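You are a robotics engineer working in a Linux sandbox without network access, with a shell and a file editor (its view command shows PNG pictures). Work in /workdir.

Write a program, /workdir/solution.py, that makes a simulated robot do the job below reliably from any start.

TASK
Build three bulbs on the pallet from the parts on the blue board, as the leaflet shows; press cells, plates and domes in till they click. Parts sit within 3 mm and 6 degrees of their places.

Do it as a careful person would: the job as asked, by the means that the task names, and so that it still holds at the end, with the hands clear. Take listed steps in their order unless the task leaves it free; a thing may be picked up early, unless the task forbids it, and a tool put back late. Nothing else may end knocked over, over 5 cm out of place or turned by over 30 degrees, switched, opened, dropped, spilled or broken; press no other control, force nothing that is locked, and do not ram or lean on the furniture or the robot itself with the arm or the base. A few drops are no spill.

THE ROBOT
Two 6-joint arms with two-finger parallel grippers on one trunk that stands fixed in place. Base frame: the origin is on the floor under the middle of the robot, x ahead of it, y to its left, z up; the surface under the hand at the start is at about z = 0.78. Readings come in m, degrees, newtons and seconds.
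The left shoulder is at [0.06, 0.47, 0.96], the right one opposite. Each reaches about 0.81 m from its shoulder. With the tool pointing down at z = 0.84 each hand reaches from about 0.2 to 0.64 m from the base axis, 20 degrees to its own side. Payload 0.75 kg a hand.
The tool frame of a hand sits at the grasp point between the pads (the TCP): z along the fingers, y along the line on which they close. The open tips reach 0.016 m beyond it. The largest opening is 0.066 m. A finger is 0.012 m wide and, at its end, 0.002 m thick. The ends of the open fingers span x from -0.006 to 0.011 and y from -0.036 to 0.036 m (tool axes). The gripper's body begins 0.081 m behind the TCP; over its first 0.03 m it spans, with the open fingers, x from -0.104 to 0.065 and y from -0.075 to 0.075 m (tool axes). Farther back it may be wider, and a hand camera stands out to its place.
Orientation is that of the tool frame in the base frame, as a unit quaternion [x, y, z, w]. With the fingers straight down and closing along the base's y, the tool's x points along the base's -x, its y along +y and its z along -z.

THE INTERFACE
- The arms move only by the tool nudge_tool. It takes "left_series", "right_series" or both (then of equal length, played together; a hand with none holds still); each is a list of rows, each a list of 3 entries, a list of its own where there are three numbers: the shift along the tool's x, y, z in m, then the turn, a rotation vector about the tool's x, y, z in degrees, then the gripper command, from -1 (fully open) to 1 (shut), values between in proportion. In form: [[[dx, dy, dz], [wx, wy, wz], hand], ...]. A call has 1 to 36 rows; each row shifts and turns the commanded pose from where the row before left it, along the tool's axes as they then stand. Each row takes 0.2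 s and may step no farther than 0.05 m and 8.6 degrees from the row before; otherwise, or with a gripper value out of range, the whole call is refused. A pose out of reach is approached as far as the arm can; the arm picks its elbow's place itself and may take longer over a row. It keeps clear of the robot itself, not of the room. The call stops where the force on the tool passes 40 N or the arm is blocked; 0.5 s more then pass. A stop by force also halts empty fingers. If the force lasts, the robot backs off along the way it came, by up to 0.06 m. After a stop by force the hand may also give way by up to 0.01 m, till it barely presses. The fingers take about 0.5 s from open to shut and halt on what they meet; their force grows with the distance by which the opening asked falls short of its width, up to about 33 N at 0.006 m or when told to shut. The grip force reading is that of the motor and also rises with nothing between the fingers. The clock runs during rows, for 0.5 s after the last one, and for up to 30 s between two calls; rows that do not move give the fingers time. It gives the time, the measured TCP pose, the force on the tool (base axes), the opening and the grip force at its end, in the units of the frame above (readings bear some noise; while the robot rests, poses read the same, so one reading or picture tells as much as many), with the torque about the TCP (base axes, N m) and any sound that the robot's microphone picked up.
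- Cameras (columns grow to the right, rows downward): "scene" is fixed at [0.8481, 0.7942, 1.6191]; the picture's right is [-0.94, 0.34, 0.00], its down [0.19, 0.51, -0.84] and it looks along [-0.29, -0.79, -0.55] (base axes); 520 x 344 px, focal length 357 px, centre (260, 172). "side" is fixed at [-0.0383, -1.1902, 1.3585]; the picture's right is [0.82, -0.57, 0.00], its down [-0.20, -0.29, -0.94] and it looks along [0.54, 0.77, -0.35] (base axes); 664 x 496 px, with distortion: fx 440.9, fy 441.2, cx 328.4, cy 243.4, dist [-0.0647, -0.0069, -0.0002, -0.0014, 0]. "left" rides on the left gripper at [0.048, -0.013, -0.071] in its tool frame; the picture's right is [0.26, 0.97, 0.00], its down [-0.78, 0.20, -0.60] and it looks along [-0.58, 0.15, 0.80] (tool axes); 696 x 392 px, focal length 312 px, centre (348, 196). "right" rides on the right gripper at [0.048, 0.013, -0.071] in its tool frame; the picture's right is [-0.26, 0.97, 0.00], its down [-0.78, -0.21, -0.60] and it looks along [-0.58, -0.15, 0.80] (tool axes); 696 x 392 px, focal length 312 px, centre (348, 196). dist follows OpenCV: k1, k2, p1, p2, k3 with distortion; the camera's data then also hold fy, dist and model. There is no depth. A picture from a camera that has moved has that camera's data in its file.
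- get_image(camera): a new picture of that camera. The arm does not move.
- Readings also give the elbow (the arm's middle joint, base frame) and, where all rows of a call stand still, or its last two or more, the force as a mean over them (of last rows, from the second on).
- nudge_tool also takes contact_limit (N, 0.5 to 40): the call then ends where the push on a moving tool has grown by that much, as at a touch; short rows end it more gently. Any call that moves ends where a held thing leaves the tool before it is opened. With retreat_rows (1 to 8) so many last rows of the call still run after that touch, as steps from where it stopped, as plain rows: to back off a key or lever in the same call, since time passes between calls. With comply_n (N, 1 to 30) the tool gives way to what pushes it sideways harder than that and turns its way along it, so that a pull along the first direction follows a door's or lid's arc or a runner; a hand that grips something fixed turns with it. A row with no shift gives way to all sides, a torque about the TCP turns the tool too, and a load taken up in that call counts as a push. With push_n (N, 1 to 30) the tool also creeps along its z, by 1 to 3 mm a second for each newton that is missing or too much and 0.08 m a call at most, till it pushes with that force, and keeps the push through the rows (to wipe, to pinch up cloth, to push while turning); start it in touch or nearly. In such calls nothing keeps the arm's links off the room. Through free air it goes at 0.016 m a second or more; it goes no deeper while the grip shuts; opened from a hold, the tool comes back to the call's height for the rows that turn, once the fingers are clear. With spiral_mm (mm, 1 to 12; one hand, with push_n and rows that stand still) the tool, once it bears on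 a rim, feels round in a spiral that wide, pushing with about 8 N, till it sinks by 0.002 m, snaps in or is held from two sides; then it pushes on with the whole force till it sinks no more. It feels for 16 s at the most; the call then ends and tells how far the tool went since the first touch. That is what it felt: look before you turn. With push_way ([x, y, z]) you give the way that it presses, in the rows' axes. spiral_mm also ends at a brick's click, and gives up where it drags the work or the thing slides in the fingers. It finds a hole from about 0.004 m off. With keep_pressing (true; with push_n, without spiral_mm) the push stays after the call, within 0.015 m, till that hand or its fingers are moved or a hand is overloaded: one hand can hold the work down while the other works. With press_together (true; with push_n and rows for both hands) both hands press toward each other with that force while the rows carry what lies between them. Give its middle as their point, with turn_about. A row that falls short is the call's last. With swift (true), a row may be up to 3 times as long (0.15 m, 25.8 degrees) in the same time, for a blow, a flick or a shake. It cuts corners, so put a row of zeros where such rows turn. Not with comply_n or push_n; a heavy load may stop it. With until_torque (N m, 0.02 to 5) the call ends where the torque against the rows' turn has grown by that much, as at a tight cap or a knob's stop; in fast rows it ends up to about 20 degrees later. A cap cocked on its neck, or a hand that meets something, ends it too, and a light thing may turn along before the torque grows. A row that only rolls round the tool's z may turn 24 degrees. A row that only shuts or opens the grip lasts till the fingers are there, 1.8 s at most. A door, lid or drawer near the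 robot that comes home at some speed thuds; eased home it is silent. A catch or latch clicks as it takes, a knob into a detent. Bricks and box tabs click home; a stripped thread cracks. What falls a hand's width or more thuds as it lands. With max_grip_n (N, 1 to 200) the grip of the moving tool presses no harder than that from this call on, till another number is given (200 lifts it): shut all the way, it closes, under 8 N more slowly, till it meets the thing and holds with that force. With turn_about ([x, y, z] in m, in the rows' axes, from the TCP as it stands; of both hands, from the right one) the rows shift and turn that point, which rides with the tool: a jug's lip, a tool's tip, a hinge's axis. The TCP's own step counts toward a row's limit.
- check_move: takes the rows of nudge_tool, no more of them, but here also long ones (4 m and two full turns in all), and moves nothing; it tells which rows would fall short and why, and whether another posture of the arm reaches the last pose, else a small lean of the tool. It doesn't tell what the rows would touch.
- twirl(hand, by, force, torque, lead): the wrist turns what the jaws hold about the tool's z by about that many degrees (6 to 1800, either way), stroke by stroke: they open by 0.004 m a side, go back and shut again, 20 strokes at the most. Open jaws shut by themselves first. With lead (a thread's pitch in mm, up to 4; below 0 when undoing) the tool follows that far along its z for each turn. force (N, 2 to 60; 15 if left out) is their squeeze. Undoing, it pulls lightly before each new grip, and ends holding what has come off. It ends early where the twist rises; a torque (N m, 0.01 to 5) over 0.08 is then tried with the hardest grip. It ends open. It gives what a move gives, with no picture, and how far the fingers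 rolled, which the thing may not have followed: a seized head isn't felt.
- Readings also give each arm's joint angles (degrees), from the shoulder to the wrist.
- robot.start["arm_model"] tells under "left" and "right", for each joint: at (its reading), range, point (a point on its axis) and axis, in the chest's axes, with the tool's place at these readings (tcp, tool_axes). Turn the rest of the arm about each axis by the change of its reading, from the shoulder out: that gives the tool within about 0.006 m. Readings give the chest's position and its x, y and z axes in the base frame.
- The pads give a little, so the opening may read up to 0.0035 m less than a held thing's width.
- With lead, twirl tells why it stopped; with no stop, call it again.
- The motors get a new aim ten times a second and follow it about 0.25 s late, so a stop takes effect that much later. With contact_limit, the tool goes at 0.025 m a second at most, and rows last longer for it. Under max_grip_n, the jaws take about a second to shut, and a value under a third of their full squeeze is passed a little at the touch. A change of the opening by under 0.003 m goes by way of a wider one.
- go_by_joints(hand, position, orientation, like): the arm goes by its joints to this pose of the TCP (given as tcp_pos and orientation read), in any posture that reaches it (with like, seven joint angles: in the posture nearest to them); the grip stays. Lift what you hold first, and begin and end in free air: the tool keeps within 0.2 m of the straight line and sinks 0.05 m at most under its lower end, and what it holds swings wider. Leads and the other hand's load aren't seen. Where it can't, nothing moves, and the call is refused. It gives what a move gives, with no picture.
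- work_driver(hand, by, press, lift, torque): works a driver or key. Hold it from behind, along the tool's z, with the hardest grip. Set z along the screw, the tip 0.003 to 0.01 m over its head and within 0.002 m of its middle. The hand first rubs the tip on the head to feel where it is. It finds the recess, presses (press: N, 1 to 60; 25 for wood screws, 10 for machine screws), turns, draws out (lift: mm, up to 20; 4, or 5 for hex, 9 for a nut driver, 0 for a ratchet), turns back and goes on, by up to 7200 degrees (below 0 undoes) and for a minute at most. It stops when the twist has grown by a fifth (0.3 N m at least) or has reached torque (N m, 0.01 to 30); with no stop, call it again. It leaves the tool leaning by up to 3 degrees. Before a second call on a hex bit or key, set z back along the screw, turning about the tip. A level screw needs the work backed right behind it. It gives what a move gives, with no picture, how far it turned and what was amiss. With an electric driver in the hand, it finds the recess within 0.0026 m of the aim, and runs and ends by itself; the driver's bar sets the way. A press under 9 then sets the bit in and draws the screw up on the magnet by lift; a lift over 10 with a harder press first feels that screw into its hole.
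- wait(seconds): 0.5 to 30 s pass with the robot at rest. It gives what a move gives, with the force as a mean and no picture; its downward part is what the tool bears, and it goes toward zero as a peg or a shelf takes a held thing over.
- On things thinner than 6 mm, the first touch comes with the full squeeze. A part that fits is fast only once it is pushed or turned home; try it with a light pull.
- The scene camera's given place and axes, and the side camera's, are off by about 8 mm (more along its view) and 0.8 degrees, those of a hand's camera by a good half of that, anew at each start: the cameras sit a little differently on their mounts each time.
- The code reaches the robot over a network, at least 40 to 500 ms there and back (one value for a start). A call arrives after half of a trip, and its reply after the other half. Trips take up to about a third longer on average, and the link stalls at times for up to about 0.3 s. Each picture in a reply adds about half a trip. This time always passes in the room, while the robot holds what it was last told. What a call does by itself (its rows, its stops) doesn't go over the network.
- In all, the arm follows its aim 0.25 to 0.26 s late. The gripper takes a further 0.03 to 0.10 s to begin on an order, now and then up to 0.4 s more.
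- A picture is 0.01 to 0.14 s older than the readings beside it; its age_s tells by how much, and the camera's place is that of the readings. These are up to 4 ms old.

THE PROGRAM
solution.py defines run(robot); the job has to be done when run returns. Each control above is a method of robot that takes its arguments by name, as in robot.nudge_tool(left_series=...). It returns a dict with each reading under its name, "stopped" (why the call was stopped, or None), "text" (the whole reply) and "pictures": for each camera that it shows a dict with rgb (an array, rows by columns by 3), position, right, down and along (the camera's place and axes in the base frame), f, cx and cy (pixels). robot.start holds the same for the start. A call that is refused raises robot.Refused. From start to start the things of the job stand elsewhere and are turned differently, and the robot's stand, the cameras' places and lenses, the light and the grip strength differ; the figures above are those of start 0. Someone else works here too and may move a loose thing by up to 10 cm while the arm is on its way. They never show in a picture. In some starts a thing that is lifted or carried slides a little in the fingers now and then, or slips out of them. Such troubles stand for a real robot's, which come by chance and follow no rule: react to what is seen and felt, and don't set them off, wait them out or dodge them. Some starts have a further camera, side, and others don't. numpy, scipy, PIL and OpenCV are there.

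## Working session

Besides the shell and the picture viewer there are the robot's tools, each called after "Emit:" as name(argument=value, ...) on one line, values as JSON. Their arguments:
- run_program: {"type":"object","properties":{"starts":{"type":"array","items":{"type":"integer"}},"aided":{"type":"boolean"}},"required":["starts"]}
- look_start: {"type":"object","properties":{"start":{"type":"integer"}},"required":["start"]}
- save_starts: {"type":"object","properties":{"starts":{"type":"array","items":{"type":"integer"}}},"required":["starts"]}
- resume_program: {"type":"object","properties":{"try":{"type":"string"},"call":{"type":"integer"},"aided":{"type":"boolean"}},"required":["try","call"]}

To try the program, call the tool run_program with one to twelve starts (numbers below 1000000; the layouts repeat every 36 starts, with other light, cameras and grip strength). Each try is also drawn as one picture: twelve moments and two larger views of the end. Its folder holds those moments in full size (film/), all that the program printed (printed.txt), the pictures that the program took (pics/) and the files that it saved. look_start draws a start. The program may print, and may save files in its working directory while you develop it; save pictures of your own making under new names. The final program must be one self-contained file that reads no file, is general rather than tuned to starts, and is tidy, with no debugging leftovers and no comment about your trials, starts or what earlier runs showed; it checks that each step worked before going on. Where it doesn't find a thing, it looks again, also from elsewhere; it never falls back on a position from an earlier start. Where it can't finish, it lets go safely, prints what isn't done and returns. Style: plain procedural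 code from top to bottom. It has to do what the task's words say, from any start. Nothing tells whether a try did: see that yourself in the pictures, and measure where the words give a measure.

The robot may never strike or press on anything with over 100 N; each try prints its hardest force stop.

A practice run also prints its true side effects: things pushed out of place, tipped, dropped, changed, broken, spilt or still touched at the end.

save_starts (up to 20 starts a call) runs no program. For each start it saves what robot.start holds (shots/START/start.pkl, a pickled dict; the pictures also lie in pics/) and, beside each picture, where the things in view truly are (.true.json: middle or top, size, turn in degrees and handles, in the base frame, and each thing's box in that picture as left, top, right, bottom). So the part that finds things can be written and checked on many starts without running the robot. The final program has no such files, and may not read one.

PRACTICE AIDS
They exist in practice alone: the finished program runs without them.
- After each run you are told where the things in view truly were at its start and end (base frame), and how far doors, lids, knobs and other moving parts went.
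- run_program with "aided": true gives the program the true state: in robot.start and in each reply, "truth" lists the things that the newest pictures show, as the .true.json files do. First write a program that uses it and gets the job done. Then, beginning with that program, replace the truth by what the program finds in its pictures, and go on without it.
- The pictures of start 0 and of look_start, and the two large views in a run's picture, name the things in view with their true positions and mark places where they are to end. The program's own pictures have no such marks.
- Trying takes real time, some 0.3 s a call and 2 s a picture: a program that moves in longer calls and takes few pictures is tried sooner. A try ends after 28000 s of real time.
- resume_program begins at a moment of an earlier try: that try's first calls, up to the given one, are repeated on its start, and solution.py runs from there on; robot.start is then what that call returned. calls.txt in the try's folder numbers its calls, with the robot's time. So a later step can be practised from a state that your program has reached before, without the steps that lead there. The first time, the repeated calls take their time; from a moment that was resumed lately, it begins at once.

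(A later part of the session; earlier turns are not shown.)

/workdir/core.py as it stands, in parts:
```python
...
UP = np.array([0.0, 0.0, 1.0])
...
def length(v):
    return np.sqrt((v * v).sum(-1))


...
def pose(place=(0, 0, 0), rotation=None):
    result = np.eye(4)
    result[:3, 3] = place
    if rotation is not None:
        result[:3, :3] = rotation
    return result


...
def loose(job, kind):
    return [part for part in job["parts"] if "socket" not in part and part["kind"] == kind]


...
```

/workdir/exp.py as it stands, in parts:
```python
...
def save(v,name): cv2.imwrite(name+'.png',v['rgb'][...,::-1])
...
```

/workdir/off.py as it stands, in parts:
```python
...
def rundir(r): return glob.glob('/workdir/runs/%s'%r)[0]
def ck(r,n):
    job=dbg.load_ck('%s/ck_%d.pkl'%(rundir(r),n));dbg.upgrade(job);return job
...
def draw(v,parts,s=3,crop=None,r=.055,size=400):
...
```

```bash
cd /workdir && X="arrive" W=190 ./lg 038_start199 | head -60; cat > solution.py <<'E'
import sys; sys.path.insert(0,'/workdir')
import dbg
def run(robot): dbg.run(robot,resume=('037_start197',344),steps=3)
E
```

```text
STEP call 368 t 0 cpu 2
  PLAN right dome w66 lean 0 h8 cost 0.1 from [ -36.0 -395.5  786.8] t3 to 1 t0 wrist [300.5   5.4  38.6  -2.7] [516.8   0.0  74.9   0.0]
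      NEW opal dome [  62.0 -322.0  815.0] tilt 0 yaw -90.0
      NEW opal dome [ -36.0 -399.0  805.0] tilt 10 yaw 10.0
    look pic 1 call 370 marks (30, 33) shift [-0.1 -0.1  0.0]
    refit dome True merit 0.86 moved [ 0.0  0.1  0.6 -0.6 -0.4 -0.0] foot [ -36.0 -395.4  787.4] err [-0.6  2.7  2.7] tilt 3.0/10 foot 778
    trace -0.9,4.4,-51.1 2.3,-1.8,-18.7 0.5,-2.4,-7.5 0.6,-1.2,-4.3 0.0,0.1,-1.2
    settle True 4 calls miss [ 0.0  0.1 -1.2  0.0  0.1 -0.0] z 800.6
    grip 61.6
    look pic 2 call 377 marks (28, 30) shift [-0.0 -0.1 -0.0]
    hold pic 2 merit 0.61 seen 63 open 61.6 moved [-0.2 -0.4  1.0  0.0 -0.0 -0.0] err [-0.6  2.2  1.3] tilt 3.3/10 foot 817
  picked True
      NEW bulb pallet [ 58.0   0.0 816.0] tilt 0 yaw -90.0
      NEW blue kit board [  0.0   0.0 796.0] tilt 0 yaw -90.0
      NEW bulb leaflet [250.0   0.0 913.0] tilt 0 yaw -90.0
    look pic 3 call 379 marks (38, 40) shift [-0.0 -0.1  0.0]
    hold pic 3 merit 0.59 seen 63 open 61.6 moved [-0.1 -0.1  0.2  0.0  0.0 -0.0] err [-1.5  0.2  0.9] tilt 1.2/9 foot 890
    trace 1.0,-4.8,-7.6 -1.0,-1.4,-7.4 0.6,0.6,-0.3
    settle True 2 calls miss [ 0.0  0.8 -0.3  0.5 -0.4  0.0] z 889.3
    trace 0.6,0.6,-4.3 0.5,0.2,-2.0
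    settle True 1 calls miss [ 0.3  0.5 -2.0  0.4 -0.5 -0.0] z 887.0
    bear 2.0 miss [ 0.2  0.8 -7.9] F [ 5.9 -0.3 -0.1]
    bear 3.1 miss [-0.7  1.1 -7.9] F [5.1 0.0 0.7]
    bear 4.805000000000001 miss [-0.3  1.4 -7.7] F [ 4.8 -1.3  0.0]
      call 386 nudge_tool {} stopped: None heard: snap
    bear 7.447750000000001 miss [ 0.8  4.9 -5.4] F [-2.6 -1.7  5.6]
  PUT dome aim [0.0 0.0] True foot [ 2.5 -4.3  1.4] open 61.5
STEP call 388 t 736 cpu 3
  PLAN right dome w66 lean 0 h8 cost 0.0 from [  61.8 -321.6  796.5] t0 to 2 t0 wrist [389.1   0.0  48.5  -0.9] [464.7  -0.0  68.3   0.4]
    look pic 4 call 390 marks (52, 56) shift [0.1 0.0 0.1]
    refit dome True merit 0.85 moved [-0.5 -0.0  0.6  0.0  0.0  0.0] foot [  61.3 -321.7  797.1] err [-0.7  0.3  2.4] tilt 0.0/0 foot 795
    trace 0.1,1.6,-49.6 1.9,-2.8,-17.1 2.0,-3.2,-7.5 1.8,0.1,-6.6 0.8,0.1,-2.5 0.7,0.3,-1.0
    settle True 5 calls miss [ 0.7  0.3 -1.0  0.1  1.1 -0.4] z 810.0
    grip 61.6
    look pic 5 call 398 marks (44, 46) shift [-0.0 -0.1  0.0]
    hold pic 5 merit 0.53 seen 62 open 61.6 moved [-0.2  0.2 -0.0 -0.0 -0.0  0.0] err [-0.8  0.6  1.1] tilt 0.2/0 foot 834
  picked True
    look pic 6 call 400 marks (75, 83) shift [ 0.1 -0.1 -0.0]
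    hold pic 6 merit 0.51 seen 63 open 61.6 moved [ 0.1 -0.0 -0.1 -0.0 -0.0  0.0] err [-0.5 -0.3  1.0] tilt 0.3/0 foot 899
    trace -2.4,-5.2,-11.7 1.2,1.4,-9.9 0.9,0.7,-6.1 1.7,-0.8,0.7 2.4,0.0,0.8 0.9,-0.3,0.9
    settle True 5 calls miss [ 1.0  0.2  0.9  0.4 -0.2 -0.2] z 888.1
    trace 0.9,-0.3,-3.1 -2.2,-0.6,-2.7
    settle True 1 calls miss [-1.6 -1.7 -2.7 -0.2  0.6 -0.1] z 887.7
    bear 2.0 miss [-2.2  0.7 -8.4] F [ 1.9 -0.3  1.3]
    bear 3.1 miss [-1.3  0.8 -7.5] F [0.6 0.4 0.9]
    bear 3.1 miss [-0.6  0.8 -6.7] F [-0.1 -0.2  1.5]
    bear 3.1 miss [-0.5  0.8 -6.2] F [-1.1 -0.3  1.4]
    bear 4.805000000000001 miss [-0.9  0.8 -5.7] F [-1.3 -0.0  3.9]
      call 412 nudge_tool {} stopped: None heard: snap
    bear 7.447750000000001 miss [-0.9  0.1 -4.6] F [-1.7  0.5  8.6]
  PUT dome aim [0.0 0.0] True foot [0.8 0.4 0.6] open 61.6
STOP call 414
INSPECT call 414 from pic 7
    onseat dome 0 views 5 merit 0.65 True [0.8 0.9 0.6] tilt 14.2 err [-1.4 -2.4  0.3] tilt 14.2/0 foot 883
    onseat dome 1 views 5 merit 0.63 True [ 1.1 -1.2  1.7] tilt 14.2 err [-1.7  3.1  1.4] tilt 14.2/0 foot 883
    onseat dome 2 views 4 merit 0.57 True [ 2.1 -1.1  1.9] tilt 17.6 
```

Emit:
resume_program(try="037_start197", call=344, aided=true)

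```text
start 197: the program ran to its end; ended at 929 s after 86 calls; force stops 0; side effects: none; picture: runs/039_start197/film.png
truly, at the start (base frame, m): white housing middle [0.516, 0.185, 0.824], turned -141.0 degrees; white housing middle [0.528, 0.325, 0.816], turned -79.0 degrees; white housing middle [0.39, 0.217, 0.824], turned -102.0 degrees; wired cell middle [0.411, 0.295, 0.817], turned -122.0 degrees; light plate middle [0.355, -0.135, 0.804], turned -90.0 degrees; opal dome middle [0.539, -0.381, 0.808], turned 18.0 degrees; wired cell middle [0.295, 0.047, 0.817], turned 98.0 degrees; light plate middle [0.355, -0.23, 0.804], turned -20.0 degrees; opal dome middle [0.503, -0.512, 0.804], turned -112.0 degrees; wired cell middle [0.473, -0.27, 0.825], turned -100.0 degrees; light plate middle [0.318, -0.342, 0.8], turned 94.0 degrees; opal dome middle [0.328, -0.472, 0.808], turned -120.0 degrees; blue kit board middle [0.425, -0.1, 0.796], turned -90.0 degrees; bulb pallet middle [0.483, -0.1, 0.816], turned -90.0 degrees; bulb leaflet middle [0.675, -0.1, 0.913], turned -90.0 degrees
truly, at the end (base frame, m): white housing middle [0.483, -0.005, 0.849], turned -126.0 degrees; white housing middle [0.482, -0.195, 0.849], turned -140.0 degrees; white housing middle [0.483, -0.1, 0.849], turned -170.0 degrees; light plate middle [0.483, -0.1, 0.886], turned -69.0 degrees; opal dome middle [0.483, -0.1, 0.903], turned 8.0 degrees; wired cell middle [0.484, -0.099, 0.84], turned 47.0 degrees; light plate middle [0.482, -0.195, 0.886], turned -19.0 degrees; opal dome middle [0.483, -0.005, 0.903], turned 28.0 degrees; wired cell middle [0.481, -0.196, 0.84], turned -140.0 degrees; light plate middle [0.483, -0.005, 0.886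], turned -65.0 degrees; opal dome middle [0.482, -0.195, 0.903], turned -34.0 degrees; battery middle [0.338, -0.73, 0.793], turned -4.0 degrees; driver board middle [0.359, -0.75, 0.786], turned to -0.0 degrees (shut 0.0, open 170.0); driver board middle [0.412, -0.732, 0.786], turned to -0.0 degrees (shut 0.0, open 170.0)
truly, parts that move: driver board turns from 0 (shut) to 170 (open) degrees: -0 at the start, -0 to -0 on the way, -0 at the end; driver board turns from 0 (shut) to 170 (open) degrees: -0 at the start, -0 to -0 on the way, -0 at the end; driver board turns from 0 (shut) to 170 (open) degrees: -0 at the start, -0 to -0 on the way, -0 at the end; green press button slides from 0 (shut) to 5 (open) mm: -0 at the start, -0 to -0 on the way, -0 at the end; press ram slides from 0 (shut) to 105 (open) mm: 0 at the start, 0 to 0 on the way, 0 at the end
All three bulbs are built.
END h3 c3 p3 d3 calls 430 t 929 cpu 6 MB 213
```

```bash
cd /workdir && X="arrive|bear |look pic" W=190 ./lg 039_start197 | head -60; X="arrive|look pic" W=170 ./lg 037_start201 | awk '/PLAN right dome/{p=1} p' | head -90
```

```text
STEP call 344 t 0 cpu 1
  PLAN right dome w66 lean 30 h8 cost 2.3 from [  79.0 -409.7  785.4] t8 to 0 t0 wrist [421.1 -34.9  50.5 122.1] [534.7   1.6  44.8  -3.0]
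      NEW opal dome [ 114.0 -281.0  808.0] tilt 0 yaw 18.0
      NEW opal dome [  78.0 -413.0  804.0] tilt 7 yaw -112.0
      NEW opal dome [ -98.0 -373.0  808.0] tilt 16 yaw -120.0
    refit dome True merit 0.90 moved [-0.0  0.1 -0.0  0.3 -0.9 -0.0] foot [  79.0 -409.6  785.3] err [-1.6  1.7  1.4] tilt 8.6/7 foot 778
    trace 8.1,-17.2,-43.2 2.4,-7.6,-18.6 0.2,-3.2,-8.5 0.2,-0.0,-0.5
    settle True 3 calls miss [ 0.2 -0.0 -0.5 -0.4 -0.3  0.3] z 797.3
    grip 61.6
    hold pic 2 merit 0.46 seen 77 open 61.6 moved [ 0.0  0.2  1.4  0.0  0.0 -0.0] err [-1.4  1.7  0.8] tilt 8.4/7 foot 816
  picked True
      NEW bulb pallet [ 58.0   0.0 816.0] tilt 0 yaw -90.0
      NEW blue kit board [  0.0   0.0 796.0] tilt 0 yaw -90.0
      NEW bulb leaflet [250.0   0.0 913.0] tilt 0 yaw -90.0
    hold pic 3 merit 0.40 seen 77 open 61.6 moved [0.0 0.0 0.0 0.0 0.0 0.0] err [ 1.3 -0.9  1.4] tilt 0.9/7 foot 898
    trace 5.8,-2.8,-14.1 1.8,0.8,-12.0 -0.8,1.3,-2.8 -0.3,1.9,0.1 0.1,1.0,1.4
    settle True 4 calls miss [-0.6  0.7  1.4 -0.3  0.3  0.1] z 887.6
    trace 0.1,1.0,-2.6 0.3,0.9,-1.3
    settle True 1 calls miss [-0.4  0.8 -1.3 -0.2  0.2  0.3] z 886.3
      call 365 nudge_tool {} stopped: None heard: snap
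  PUT dome aim [0.0 0.0] True foot [-3.2  1.6 -1.1] open 61.9
STEP call 367 t 801 cpu 2
  PLAN right dome w66 lean 15 h8 cost 0.7 from [ 114.5 -281.2  789.8] t7 to 1 t0 wrist [425.7  10.2  34.3 -49.8] [526.6  -0.5  60.7   2.0]
    refit dome True merit 0.90 moved [ 0.1 -0.4 -0.2 -0.7 -0.8 -0.0] foot [ 114.6 -281.5  789.5] err [-1.8  0.9  1.7] tilt 7.8/0 foot 788
    trace 11.4,8.7,-49.2 6.4,3.1,-18.5 2.1,1.8,-8.6 0.1,0.5,-1.0
    settle True 3 calls miss [-0.0  0.5 -1.0 -0.2 -1.0 -0.2] z 802.3
    grip 61.9
    hold pic 5 merit 0.54 seen 66 open 61.9 moved [-0.1 -0.4  1.2 -0.0 -0.0  0.0] err [-0.8  1.2  0.2] tilt 8.2/0 foot 827
  picked True
    hold pic 6 merit 0.49 seen 66 open 61.6 moved [-0.3 -0.1  0.3  0.0 -0.0 -0.0] err [0.2 1.7 0.1] tilt 0.6/9 foot 894
    trace 3.6,-3.7,-11.8 2.2,2.0,-7.6 -1.4,1.2,-8.1 -1.9,-0.9,-2.9 -1.7,-0.8,-1.4 0.9,0.9,0.6 1.1,-0.3,1.6 -0.4,0.2,1.2
    settle True 7 calls miss [-0.5 -0.1  1.2  0.3 -0.1 -0.2] z 887.8
    trace -0.4,0.2,-2.8 -0.6,-1.0,-1.7
    settle True 1 calls miss [ 0.2 -1.2 -1.7 -0.1 -0.1 -0.1] z 886.7
      call 391 nudge_tool {} stopped: None heard: snap
  PUT dome aim [0.0 0.0] True foot [ 0.3 -4.2 -1.4] open 61.6
STEP call 393 t 846 cpu 3
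  PLAN right dome w66 lean -15 h8 cost 0.6 from [ -94.6 -368.5  789.7] t11 to 2 t0 wrist [286.5  -2.1  41.7 -36.3] [517.7 -15.6  74.8 -85.3]
    refit dome True merit 0.87 moved [-0.3 -0.1 -0.0  0.2  2.2  0.3] foot [ -94.9 -368.7  789.7] err [1.1 1.4 1.7] tilt 10.2/16 foot 779
    trace -0.2,-2.2,-51.8 -1.5,2.9,-18.7 -1.1,2.2,-8.4 0.7,1.5,-3.0 2.1,1.0,0.6 -1.4,0.1,-0.4 -1.8,-0.0,-0.5 -0.3,-0.7,-1.0
    settle True 7 calls miss [-0.3 -0.6 -1.0 -0.1  1.5 -0.0] z 802.5
    grip 61.6
    hold pic 8 merit 0.42 seen 62 open 61.6 moved [ 0.0 -0.1  0.6 -0.0  0.0 -0.0] err [ 0.6  1.0 -0.6] tilt 10.6/16 foot 818
  picked True
    hold pic 9 merit 0.49 seen 62 open 61.6 moved [-0.0  0.1 -0.2  0.0  0.0  0.0] err [-0.2  1.7  1.0] tilt 0.6/6 foot 890
    trace 0.6,-5.6,-5.7 1.3,1.4,-4.1 0.8,1.8,-2.4 -1.3,1.3,-0.5 -0.8,-0.4,0.2
    settle True 4 calls miss [-0.5 -0.8  0.2 -0.1 -0.3  0.3] z 888.8
    trace -0.8,-0.4,-3.8 0.2,-0.3,-2.1
    settle True 1 calls miss [ 0.4 -0.1 -2.1  0.2 -0.5  0.4] z 887.1
      call 415 nudge_tool {} stopped: None heard: snap
  PUT dome aim [0.0 0.0] True foot [0.2 1.7 0.4] open 61.2
STOP call 417
INSPECT call 417 from pic 10
    onseat dome 0 views 5 merit 0.63 True [1.0 1.6 0.7] tilt 13.5 err [-1.0 -2.6  0.5] tilt 13.5/0 foot 883
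    onseat dome 1 views 5 merit 0.59 True [ 0.7 -1.6  0.9] tilt 13.5 
    onseat dome 2 views 5 merit 0.65 True [ 0.7 -1.0  1.5] tilt 14.4 err [-2.4  2.0  1.2] tilt 14.4/0 foot 883
  PLAN right dome w66 lean 30 h8 cost 2.8 from [  77.9 -419.6  781.3] t8 to 0 t0 wrist [ 352.9   47.3   44.6 -135.8] [536.6  -3.8  45.6   7.5]
    refit dome True merit 0.77 moved [ 0.1 -0.0  0.3 -0.1 -0.4 -0.0] foot [  78.0 -419.6  781.5] err [-2.1  0.8  1.6] tilt 8.8/0 foot 780
    trace 18.4,18.3,-41.8 4.2,7.1,-16.1 1.4,2.3,-5.2 0.9,-0.1,-0.6
    settle True 3 calls miss [ 0.9  0.1 -0.6  0.6 -0.4 -0.1] z 796.0
    grip 61.2
    hold pic 60 merit 0.36 seen 73 open 61.2 moved [0.0 0.0 0.0 0.0 0.0 0.0] err [-1.0  0.2  1.2] tilt 9.0/0 foot 820
  picked True
    hold pic 61 merit 0.47 seen 71 open 61.2 moved [-0.3  0.5 -0.5 -0.0 -0.2  0.0] err [-1.3  0.7  0.7] tilt 1.1/9 foot 889
    trace -1.3,-3.4,-7.5 -1.1,-3.4,-7.2 1.8,1.4,-6.6 0.9,1.5,-0.6 0.8,0.7,-0.4 -0.6,-0.7,-0.9
    settle True 5 calls miss [ 0.4 -0.8 -0.9  0.2 -0.7 -0.1] z 889.9
    trace -0.6,-0.7,-4.9 -1.0,-0.9,-1.4
    settle True 1 calls miss [ 0.4 -1.3 -1.4  0.0 -0.6 -0.2] z 886.4
    bear 2.0 miss [ 1.2  1.3 -6.2] F [ 6.6 -2.0  3.0]
    bear 2.0 miss [ 0.3  2.0 -5.9] F [ 4.3 -2.5  6.8]
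    bear 3.1 miss [ 1.3  1.9 -5.8] F [ 0.0 -0.8  6.4]
    bear 4.805000000000001 miss [ 1.3  1.9 -5.8] F [ 2.5 -0.3  8.9]
    bear 7.447750000000001 miss [ 2.8  1.1 -5.3] F [-0.5 -1.0 10.4]
    bear 11.544012500000003 miss [ 3.4  0.6 -4.7] F [-0.5 -0.9 14.3]
  PUT dome aim [0.0 0.0] False foot [-0.8 -3.3  0.7] open 61.0
    hold pic 62 merit 0.39 seen 71 open 61.2 moved [0.0 0.0 0.0 0.0 0.0 0.0] err [-0.2  1.4  0.7] tilt 0.5/11 foot 899
    trace -0.1,-1.1,-18.4 -1.3,-1.8,-6.1 -0.5,-0.1,-1.4
    settle True 2 calls miss [-0.1 -0.5 -1.4  0.2  0.1  0.1] z 890.4
    trace -0.5,-0.1,-5.4 -0.7,0.6,-1.7
    settle True 1 calls miss [-0.8 -0.4 -1.7 -0.1  0.2  0.2] z 886.7
    bear 2.0 miss [ 0.9  3.1 -5.7] F [ 2.7 -0.2  4.6]
    bear 2.0 miss [ 0.6  3.3 -5.6] F [ 2.5 -0.3  5.8]
    bear 3.1 miss [ 0.4  3.3 -5.3] F [ 0.0 -0.3  7.8]
    bear 4.805000000000001 miss [ 1.0  3.3 -5.4] F [ 0.2 -0.4 10.4]
    bear 7.447750000000001 miss [ 1.4  2.9 -5.3] F [ 3.1 -1.0 11.7]
    bear 11.544012500000003 miss [ 3.3 -1.2 -2.2] F [ 4.0 -0.8 15.1]
    bear 11.544012500000003 miss [ 3.2 -1.2 -2.1] F [ 4.2 -0.1 16.2]
  PUT dome aim [0.0 0.0] False foot [-2.3 -2.5 -1.9] open 61.2
    hold pic 63 merit 0.35 seen 71 open 61.2 moved [0.0 0.0 0.0 0.0 0.0 0.0] err [ 0.0  0.7 -1.7] tilt 0.2/12 foot 897
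    trace 0.2,2.8,-16.0 0.5,0.0,-5.0 -0.1,-0.6,-1.0
    settle True 2 calls miss [ 0.5 -0.3 -1.0 -0.1 -0.1 -0.2] z 890.0
    trace -0.1,-0.6,-5.0 -0.6,-0.7,-1.7
    settle True 1 calls miss [ 0.4 -0.8 -1.7 -0.1 -0.1 -0.2] z 886.7
    bear 2.0 miss [ 0.6  0.1 -3.8] F [ 2.8 -1.5  3.6]
    bear 2.0 miss [-1.0  0.4 -3.5] F [ 3.2 -1.0  7.9]
    bear 3.1 miss [-1.2  0.2 -3.4] F [ 2.8 -1.2  8.2]
    bear 4.805000000000001 miss [ 0.2  0.8 -3.3] F [ 0.2 -1.4  9.8]
    bear 7.447750000000001 miss [ 0.7  0.4 -3.2] F [ 4.6 -1.4 12.2]
    bear 11.544012500000003 miss [ 2.3 -0.6 -2.3] F [ 5.2 -1.9 14.8]
    bear 11.544012500000003 miss [ 2.7 -1.0 -2.1] F [-1.3  0.4 14.9]
  PUT dome aim [1.5 0.0] False foot [-0.5 -2.1 -1.9] open 61.2
    hold pic 64 merit 0.38 seen 70 open 61.4 moved [0.0 0.0 0.0 0.0 0.0 0.0] err [ 0.1  0.2 -2.4] tilt 0.4/11 foot 898
    trace -0.9,-0.6,-14.3 -0.8,0.6,-4.9 0.2,-0.4,0.2
    settle True 2 calls miss [ 0.4 -0.0  0.2  0.4 -0.2 -0.1] z 888.8
    trace 0.2,-0.4,-3.8 0.1,-0.3,-1.7
    settle True 1 calls miss [ 0.4 -0.0 -1.7  0.4 -0.2 -0.1] z 886.7
    bear 2.0 miss [ 0.4 -0.3 -2.0] F [ 4.7 -1.7  5.2]
    bear 2.0 miss [-0.9 -0.0 -1.9] F [-2.2 -1.0  6.8]
    bear 3.1 miss [-0.8 -0.3 -1.9] F [ 2.3 -2.0  8.1]
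    bear 4.805000000000001 miss [-0.7 -0.2 -1.9] F [ 5.0 -1.9  9.3]
    bear 7.447750000000001 miss [ 1.1 -0.6 -1.5] F [ 0.1 -0.7 11.4]
    bear 11.544012500000003 miss [ 1.9 -0.6 -1.6] F [ 0.5  0.9 14.7]
  PUT dome aim [-0.8  1.3] False foot [-2.0 -0.2 -2.4] open 61.0
    hold pic 65 merit 0.38 seen 71 open 61.2 moved [0.0 0.0 0.0 0.0 0.0 0.0] err [-0.1 -0.3 -2.1] tilt 0.1/9 foot 900
    trace -0.4,0.6,-14.6 -0.5,1.1,-4.8 -0.7,-0.8,-0.5 3.1,-0.9,4.7 0.3,-1.9,3.1 -2.3,-0.3,-3.6 -1.9,1.0,-4.8 0.8,0.7,0.5 0.9,-0.3,2.2 2.2,0.0,2.5 -0.1,0.5,0.2
    settle True 10 calls miss [-0.5  0.1  0.2  0.0  0.0  0.1] z 888.8
    trace -0.1,0.5,-3.8 -0.8,0.2,-3.0
    settle True 1 calls miss [-0.5 -0.7 -3.0 -0.1  0.2 -0.1] z 888.0
    bear 2.0 miss [ 2.4 -1.8 -4.9] F [-0.9  0.9  1.9]
    bear 2.0 miss [ 1.2 -1.8 -5.0] F [-0.3  0.2  1.5]
    bear 3.1 miss [ 2.5 -1.4 -3.9] F [-1.4 -0.9  2.8]
    bear 3.1 miss [ 2.6 -1.3 -3.8] F [-0.1  0.1  3.5]
      call 374 nudge_tool {} stopped: None heard: snap
    bear 4.805000000000001 miss [ 4.2  1.2 -1.8] F [-0.9 -1.2  6.1]
  PUT dome aim [-0.8 -1.3] True foot [-1.3 -5.6 -2.2] open 61.2
STEP call 376 t 666 cpu 40
  PLAN right dome w66 lean 15 h8 cost 0.5 from [  62.2 -321.6  796.0] t0 to 1 t0 wrist [343.8  17.9  33.3 -54.8] [521.4   0.4  60.2  -1.4]
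    refit dome True merit 0.81 moved [-0.3 -0.1  0.2  0.0  0.0  0.0] foot [  61.9 -321.7  796.3] err [-0.1  0.3  1.6] tilt 0.0/0 foot 795
    trace 8.8,7.2,-52.3 5.2,0.2,-20.5 4.3,-0.2,-8.0 0.8,-0.8,-2.0 -0.2,-0.3,-0.6
    settle True 4 calls miss [-0.0 -0.4 -0.6 -0.2  0.1  0.1] z 811.6
    grip 60.4
    hold pic 67 merit 0.51 seen 64 open 60.4 moved [-0.8  0.1  0.4  0.0 -0.0 -0.0] err [1.1 1.1 1.4] tilt 1.1/1 foot 836
  picked True
    hold pic 68 merit 0.51 seen 64 open 60.4 moved [-0.1 -0.1  0.1  0.0  0.0 -0.0] err [1.1 1.0 0.6] tilt 1.0/1 foot 896
    trace -3.6,-4.5,-8.3 1.3,-0.7,-6.0 -1.3,0.7,-4.3 2.1,-0.1,2.7 2.2,0.1,1.9 -1.1,1.1,-1.9 -3.0,1.2,-2.3 0.4,0.3,-1.5
    settle True 7 calls miss [-0.1  0.4 -1.5  0.5 -0.7  0.1] z 890.5
    trace 0.4,0.3,-5.5 -0.2,0.4,-1.7
    settle True 1 calls miss [-0.5 -0.0 -1.7  0.4 -0.4  0.1] z 886.7
    bear 2.0 miss [ 1.2  0.7 -6.1] F [ 6.3 -1.9 -0.3]
    bear 2.0 miss [ 0.9  0.6 -5.8] F [ 2.0 -1.1  4.1]
    bear 3.1 miss [ 1.1  0.6 -4.5] F [-0.1 -0.3  5.8]
    bear 3.1 miss [ 1.1  0.6 -4.5] F [ 1.1 -0.7  5.7]
    bear 4.805000000000001 miss [ 1.0  0.8 -4.5] F [1.1 0.2 8.3]
    bear 7.447750000000001 miss [ 1.8  0.6 -4.3] F [-0.0  0.9 11.8]
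    bear 11.544012500000003 miss [ 3.2  1.1 -4.4] F [-2.6  1.1 14.3]
  PUT dome aim [0.0 0.0] False foot [-0.5 -3.3  0.4] open 60.2
```

```bash
cd /workdir; cat off.py; cat dfit.py | head -50; ls runs/037_start197 | head -30
```

```text
"""offline helpers: rebuild views from a run's pictures"""
import sys,pickle,glob,os,json
os.chdir('/workdir/v');sys.path.insert(0,'/workdir')
import dbg,core,geo
from core import *
from PIL import Image
np.set_printoptions(precision=1,suppress=True,linewidth=170,floatmode='fixed')
def rundir(r): return glob.glob('/workdir/runs/%s'%r)[0]
def ck(r,n):
    job=dbg.load_ck('%s/ck_%d.pkl'%(rundir(r),n));dbg.upgrade(job);return job
def view_of(job,r,num,width=.066):
    f=glob.glob('%s/pics/%03d_*.png'%(rundir(r),num))[0];hand=f[:-4].split('_')[-1];arm=job[hand]
    pic=json.load(open(f[:-4]+'.json'));pic['rgb']=np.array(Image.open(f).convert('RGB'))
    v=make_view(pic,None);v.update(hand=hand,width=width,read=picture_pose(pic)@inverse(arm['read_mount']))
    v.update(frame=camera_pose(arm,v),free=free_of_fingers(v,arm['mount'],width));add_colours(v,arm['board']);return v
def draw(v,parts,s=3,crop=None,r=.055,size=400):
    im=cv2.resize(v['rgb'],None,fx=s,fy=s,interpolation=cv2.INTER_CUBIC)
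    for p in parts:
        P,_=outline(p['kind'],apply(inverse(p['pose']),v['frame'][:3,3]))
        for u in (project(v,apply(p['pose'],P))+.5)*s-.5: cv2.circle(im,tuple(int(round(a)) for a in u),max(1,s-1),(255,0,0),-1)
    if crop is not None:
        u=project(v,crop)*s;R=int(r*v['f']/((crop-v['frame'][:3,3])@v['frame'][:3,2])*s)
        im=cv2.resize(cv2.getRectSubPix(im,(2*R,2*R),(float(u[0]),float(u[1]))),(size,size),interpolation=cv2.INTER_AREA)
    return im
def pic(job,r,k,width=.066):
    """k-th picture (1-based) of a run"""
    f=sorted(glob.glob('%s/pics/*.png'%rundir(r)),key=lambda f:int(os.path.basename(f).split('_')[0]))
    f=[g for g in f if int(os.path.basename(g).split('_')[0])>0]
    return view_of(job,r,int(os.path.basename(f[k-1]).split('_')[0]),width)
def pics(job,r,a,b): return [pic(job,r,k) for k in range(a,b+1)]
def crops(V,c,parts=(),r=.05,size=200):
    out=[]
    for v in V:
        u=project(v,c)
        if 0<u[0]<696 and 0<u[1]<392 and sample(v['free'],u[None])[0]: out.append(draw(v,parts,2,c,r,size))
    return out
import sys,pickle,glob,os
os.chdir('/workdir/v');sys.path.insert(0,'/workdir')
import dbg,core
from core import *
from scipy.optimize import least_squares
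np.set_printoptions(precision=2,suppress=True,linewidth=170)
# views of domes with known pose (on pads / seated / on mat)
obs=[]
job=dbg.load_ck('/workdir/runs/030_start0/ck_422.pkl')
for p in job['parts']:
    if p['kind']=='dome':
        h=[q for q in job['parts'] if q['kind']=='housing' and q['socket']==p['socket']][0]
        for v in p['views']: obs.append((pose([*p['pose'][:2,3],.883]),v,len(obs)))
n=len(obs)
for ck in ('030_start0/ck_334','024_start9/ck_44'):
    job=dbg.load_ck('/workdir/runs/%s.pkl'%ck)
    for p in job['parts']:
        if p['kind']=='dome' and tilt(p['pose'])<6:
            z=p['pose'][2,3];z=.795 if z>.794 else .788 if z>.786 else .780
            n+=1
            for v in p['views']: obs.append((pose([*p['pose'][:2,3],z]),v,n))
rows=[]
for P,v,i in obs:
    pts,pl,px,nm=seen_outline('dome',P,v)
    e,f=seek_edges(v['white'],v['free'],px,nm,6,.04)
    d=(pts-v['frame'][:3,3])@v['frame'][:3,2]
    g=v['f']/d/np.linalg.norm(pl@v['frame'][:3,:2],axis=1)
    out=((e-px)*nm).sum(1)/g*1000
    h=(pts[:,2]-P[2,3])*1000
    for a,b,c,n3 in zip(h[f],out[f],np.full(f.sum(),i),pl[f]): rows.append((a,b,c,*n3))
rows=np.array(rows)
for lo,hi in ((-1,1),(1,3),(3,6),(6,9),(9,12),(12,15),(15,18),(18,21),(21,24),(24,27),(27,30),(30,33),(33,36),(36,41)):
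    m=(rows[:,0]>=lo)&(rows[:,0]<hi)
    if m.sum(): print(lo,hi,m.sum(),np.percentile(rows[m,1],[25,50,75]),'nz',np.median(rows[m,5]).round(2))
m=(rows[:,0]<3)
for lo,hi in ((-1,-.7),(-.7,-.5),(-.5,-.3),(-.3,0),(0,1)):
    k=m&(rows[:,5]>=lo)&(rows[:,5]<hi)
    if k.sum(): print('nz',lo,hi,k.sum(),np.percentile(rows[k,1],[25,50,75]),np.median(rows[k,0]))
calls.txt
ck_107.pkl
ck_139.pkl
ck_164.pkl
ck_193.pkl
ck_212.pkl
ck_221.pkl
ck_248.pkl
ck_255.pkl
ck_276.pkl
ck_283.pkl
ck_302.pkl
ck_325.pkl
ck_344.pkl
ck_353.pkl
ck_395.pkl
ck_421.pkl
ck_431.pkl
ck_473.pkl
ck_48.pkl
ck_505.pkl
ck_525.pkl
ck_86.pkl
film
film.png
log.txt
pics
printed.txt
solution.py
view_107_26.pkl
```

```bash
cd /workdir && cat > t.py <<'E'
from off import *
rows=[]
for r,n,c in (('037_start197',344,(114,-281,788)),('037_start201',None,(80,-420,780)),('037_start201',None,(62,-322,795))):
    if n is None: n=sorted(int(f.split('_')[-1][:-4]) for f in glob.glob(rundir(r)+'/ck_*.pkl'))[1]
    job=ck(r,n);c=np.array(c)/1000
    p=min(loose(job,'dome'),key=lambda p:length(p['pose'][:3,3]-c))
    print(p['pose'][:3,3]*1000,p['pose'][:3,2]*57)
    t=dict(kind='dome',pose=pose(c))
    V=p['views'][:4]
    rows.append(np.hstack([draw(v,[],4,c+.018*UP,.05,330) for v in V]))
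    if len(rows)<4: rows.append(np.hstack([draw(v,[t],4,c+.018*UP,.05,330) for v in V]))
Image.fromarray(np.vstack(rows[:5])).save('/workdir/v/a.png')
E
python3 t.py
```

```text
[ 114.5 -281.2  789.8] [-5.8  3.4 56.6]
[  77.9 -419.6  781.3] [-8.2  1.1 56.4]
[  62.2 -321.6  796.0] [ 0.0  0.0 57.0]
```

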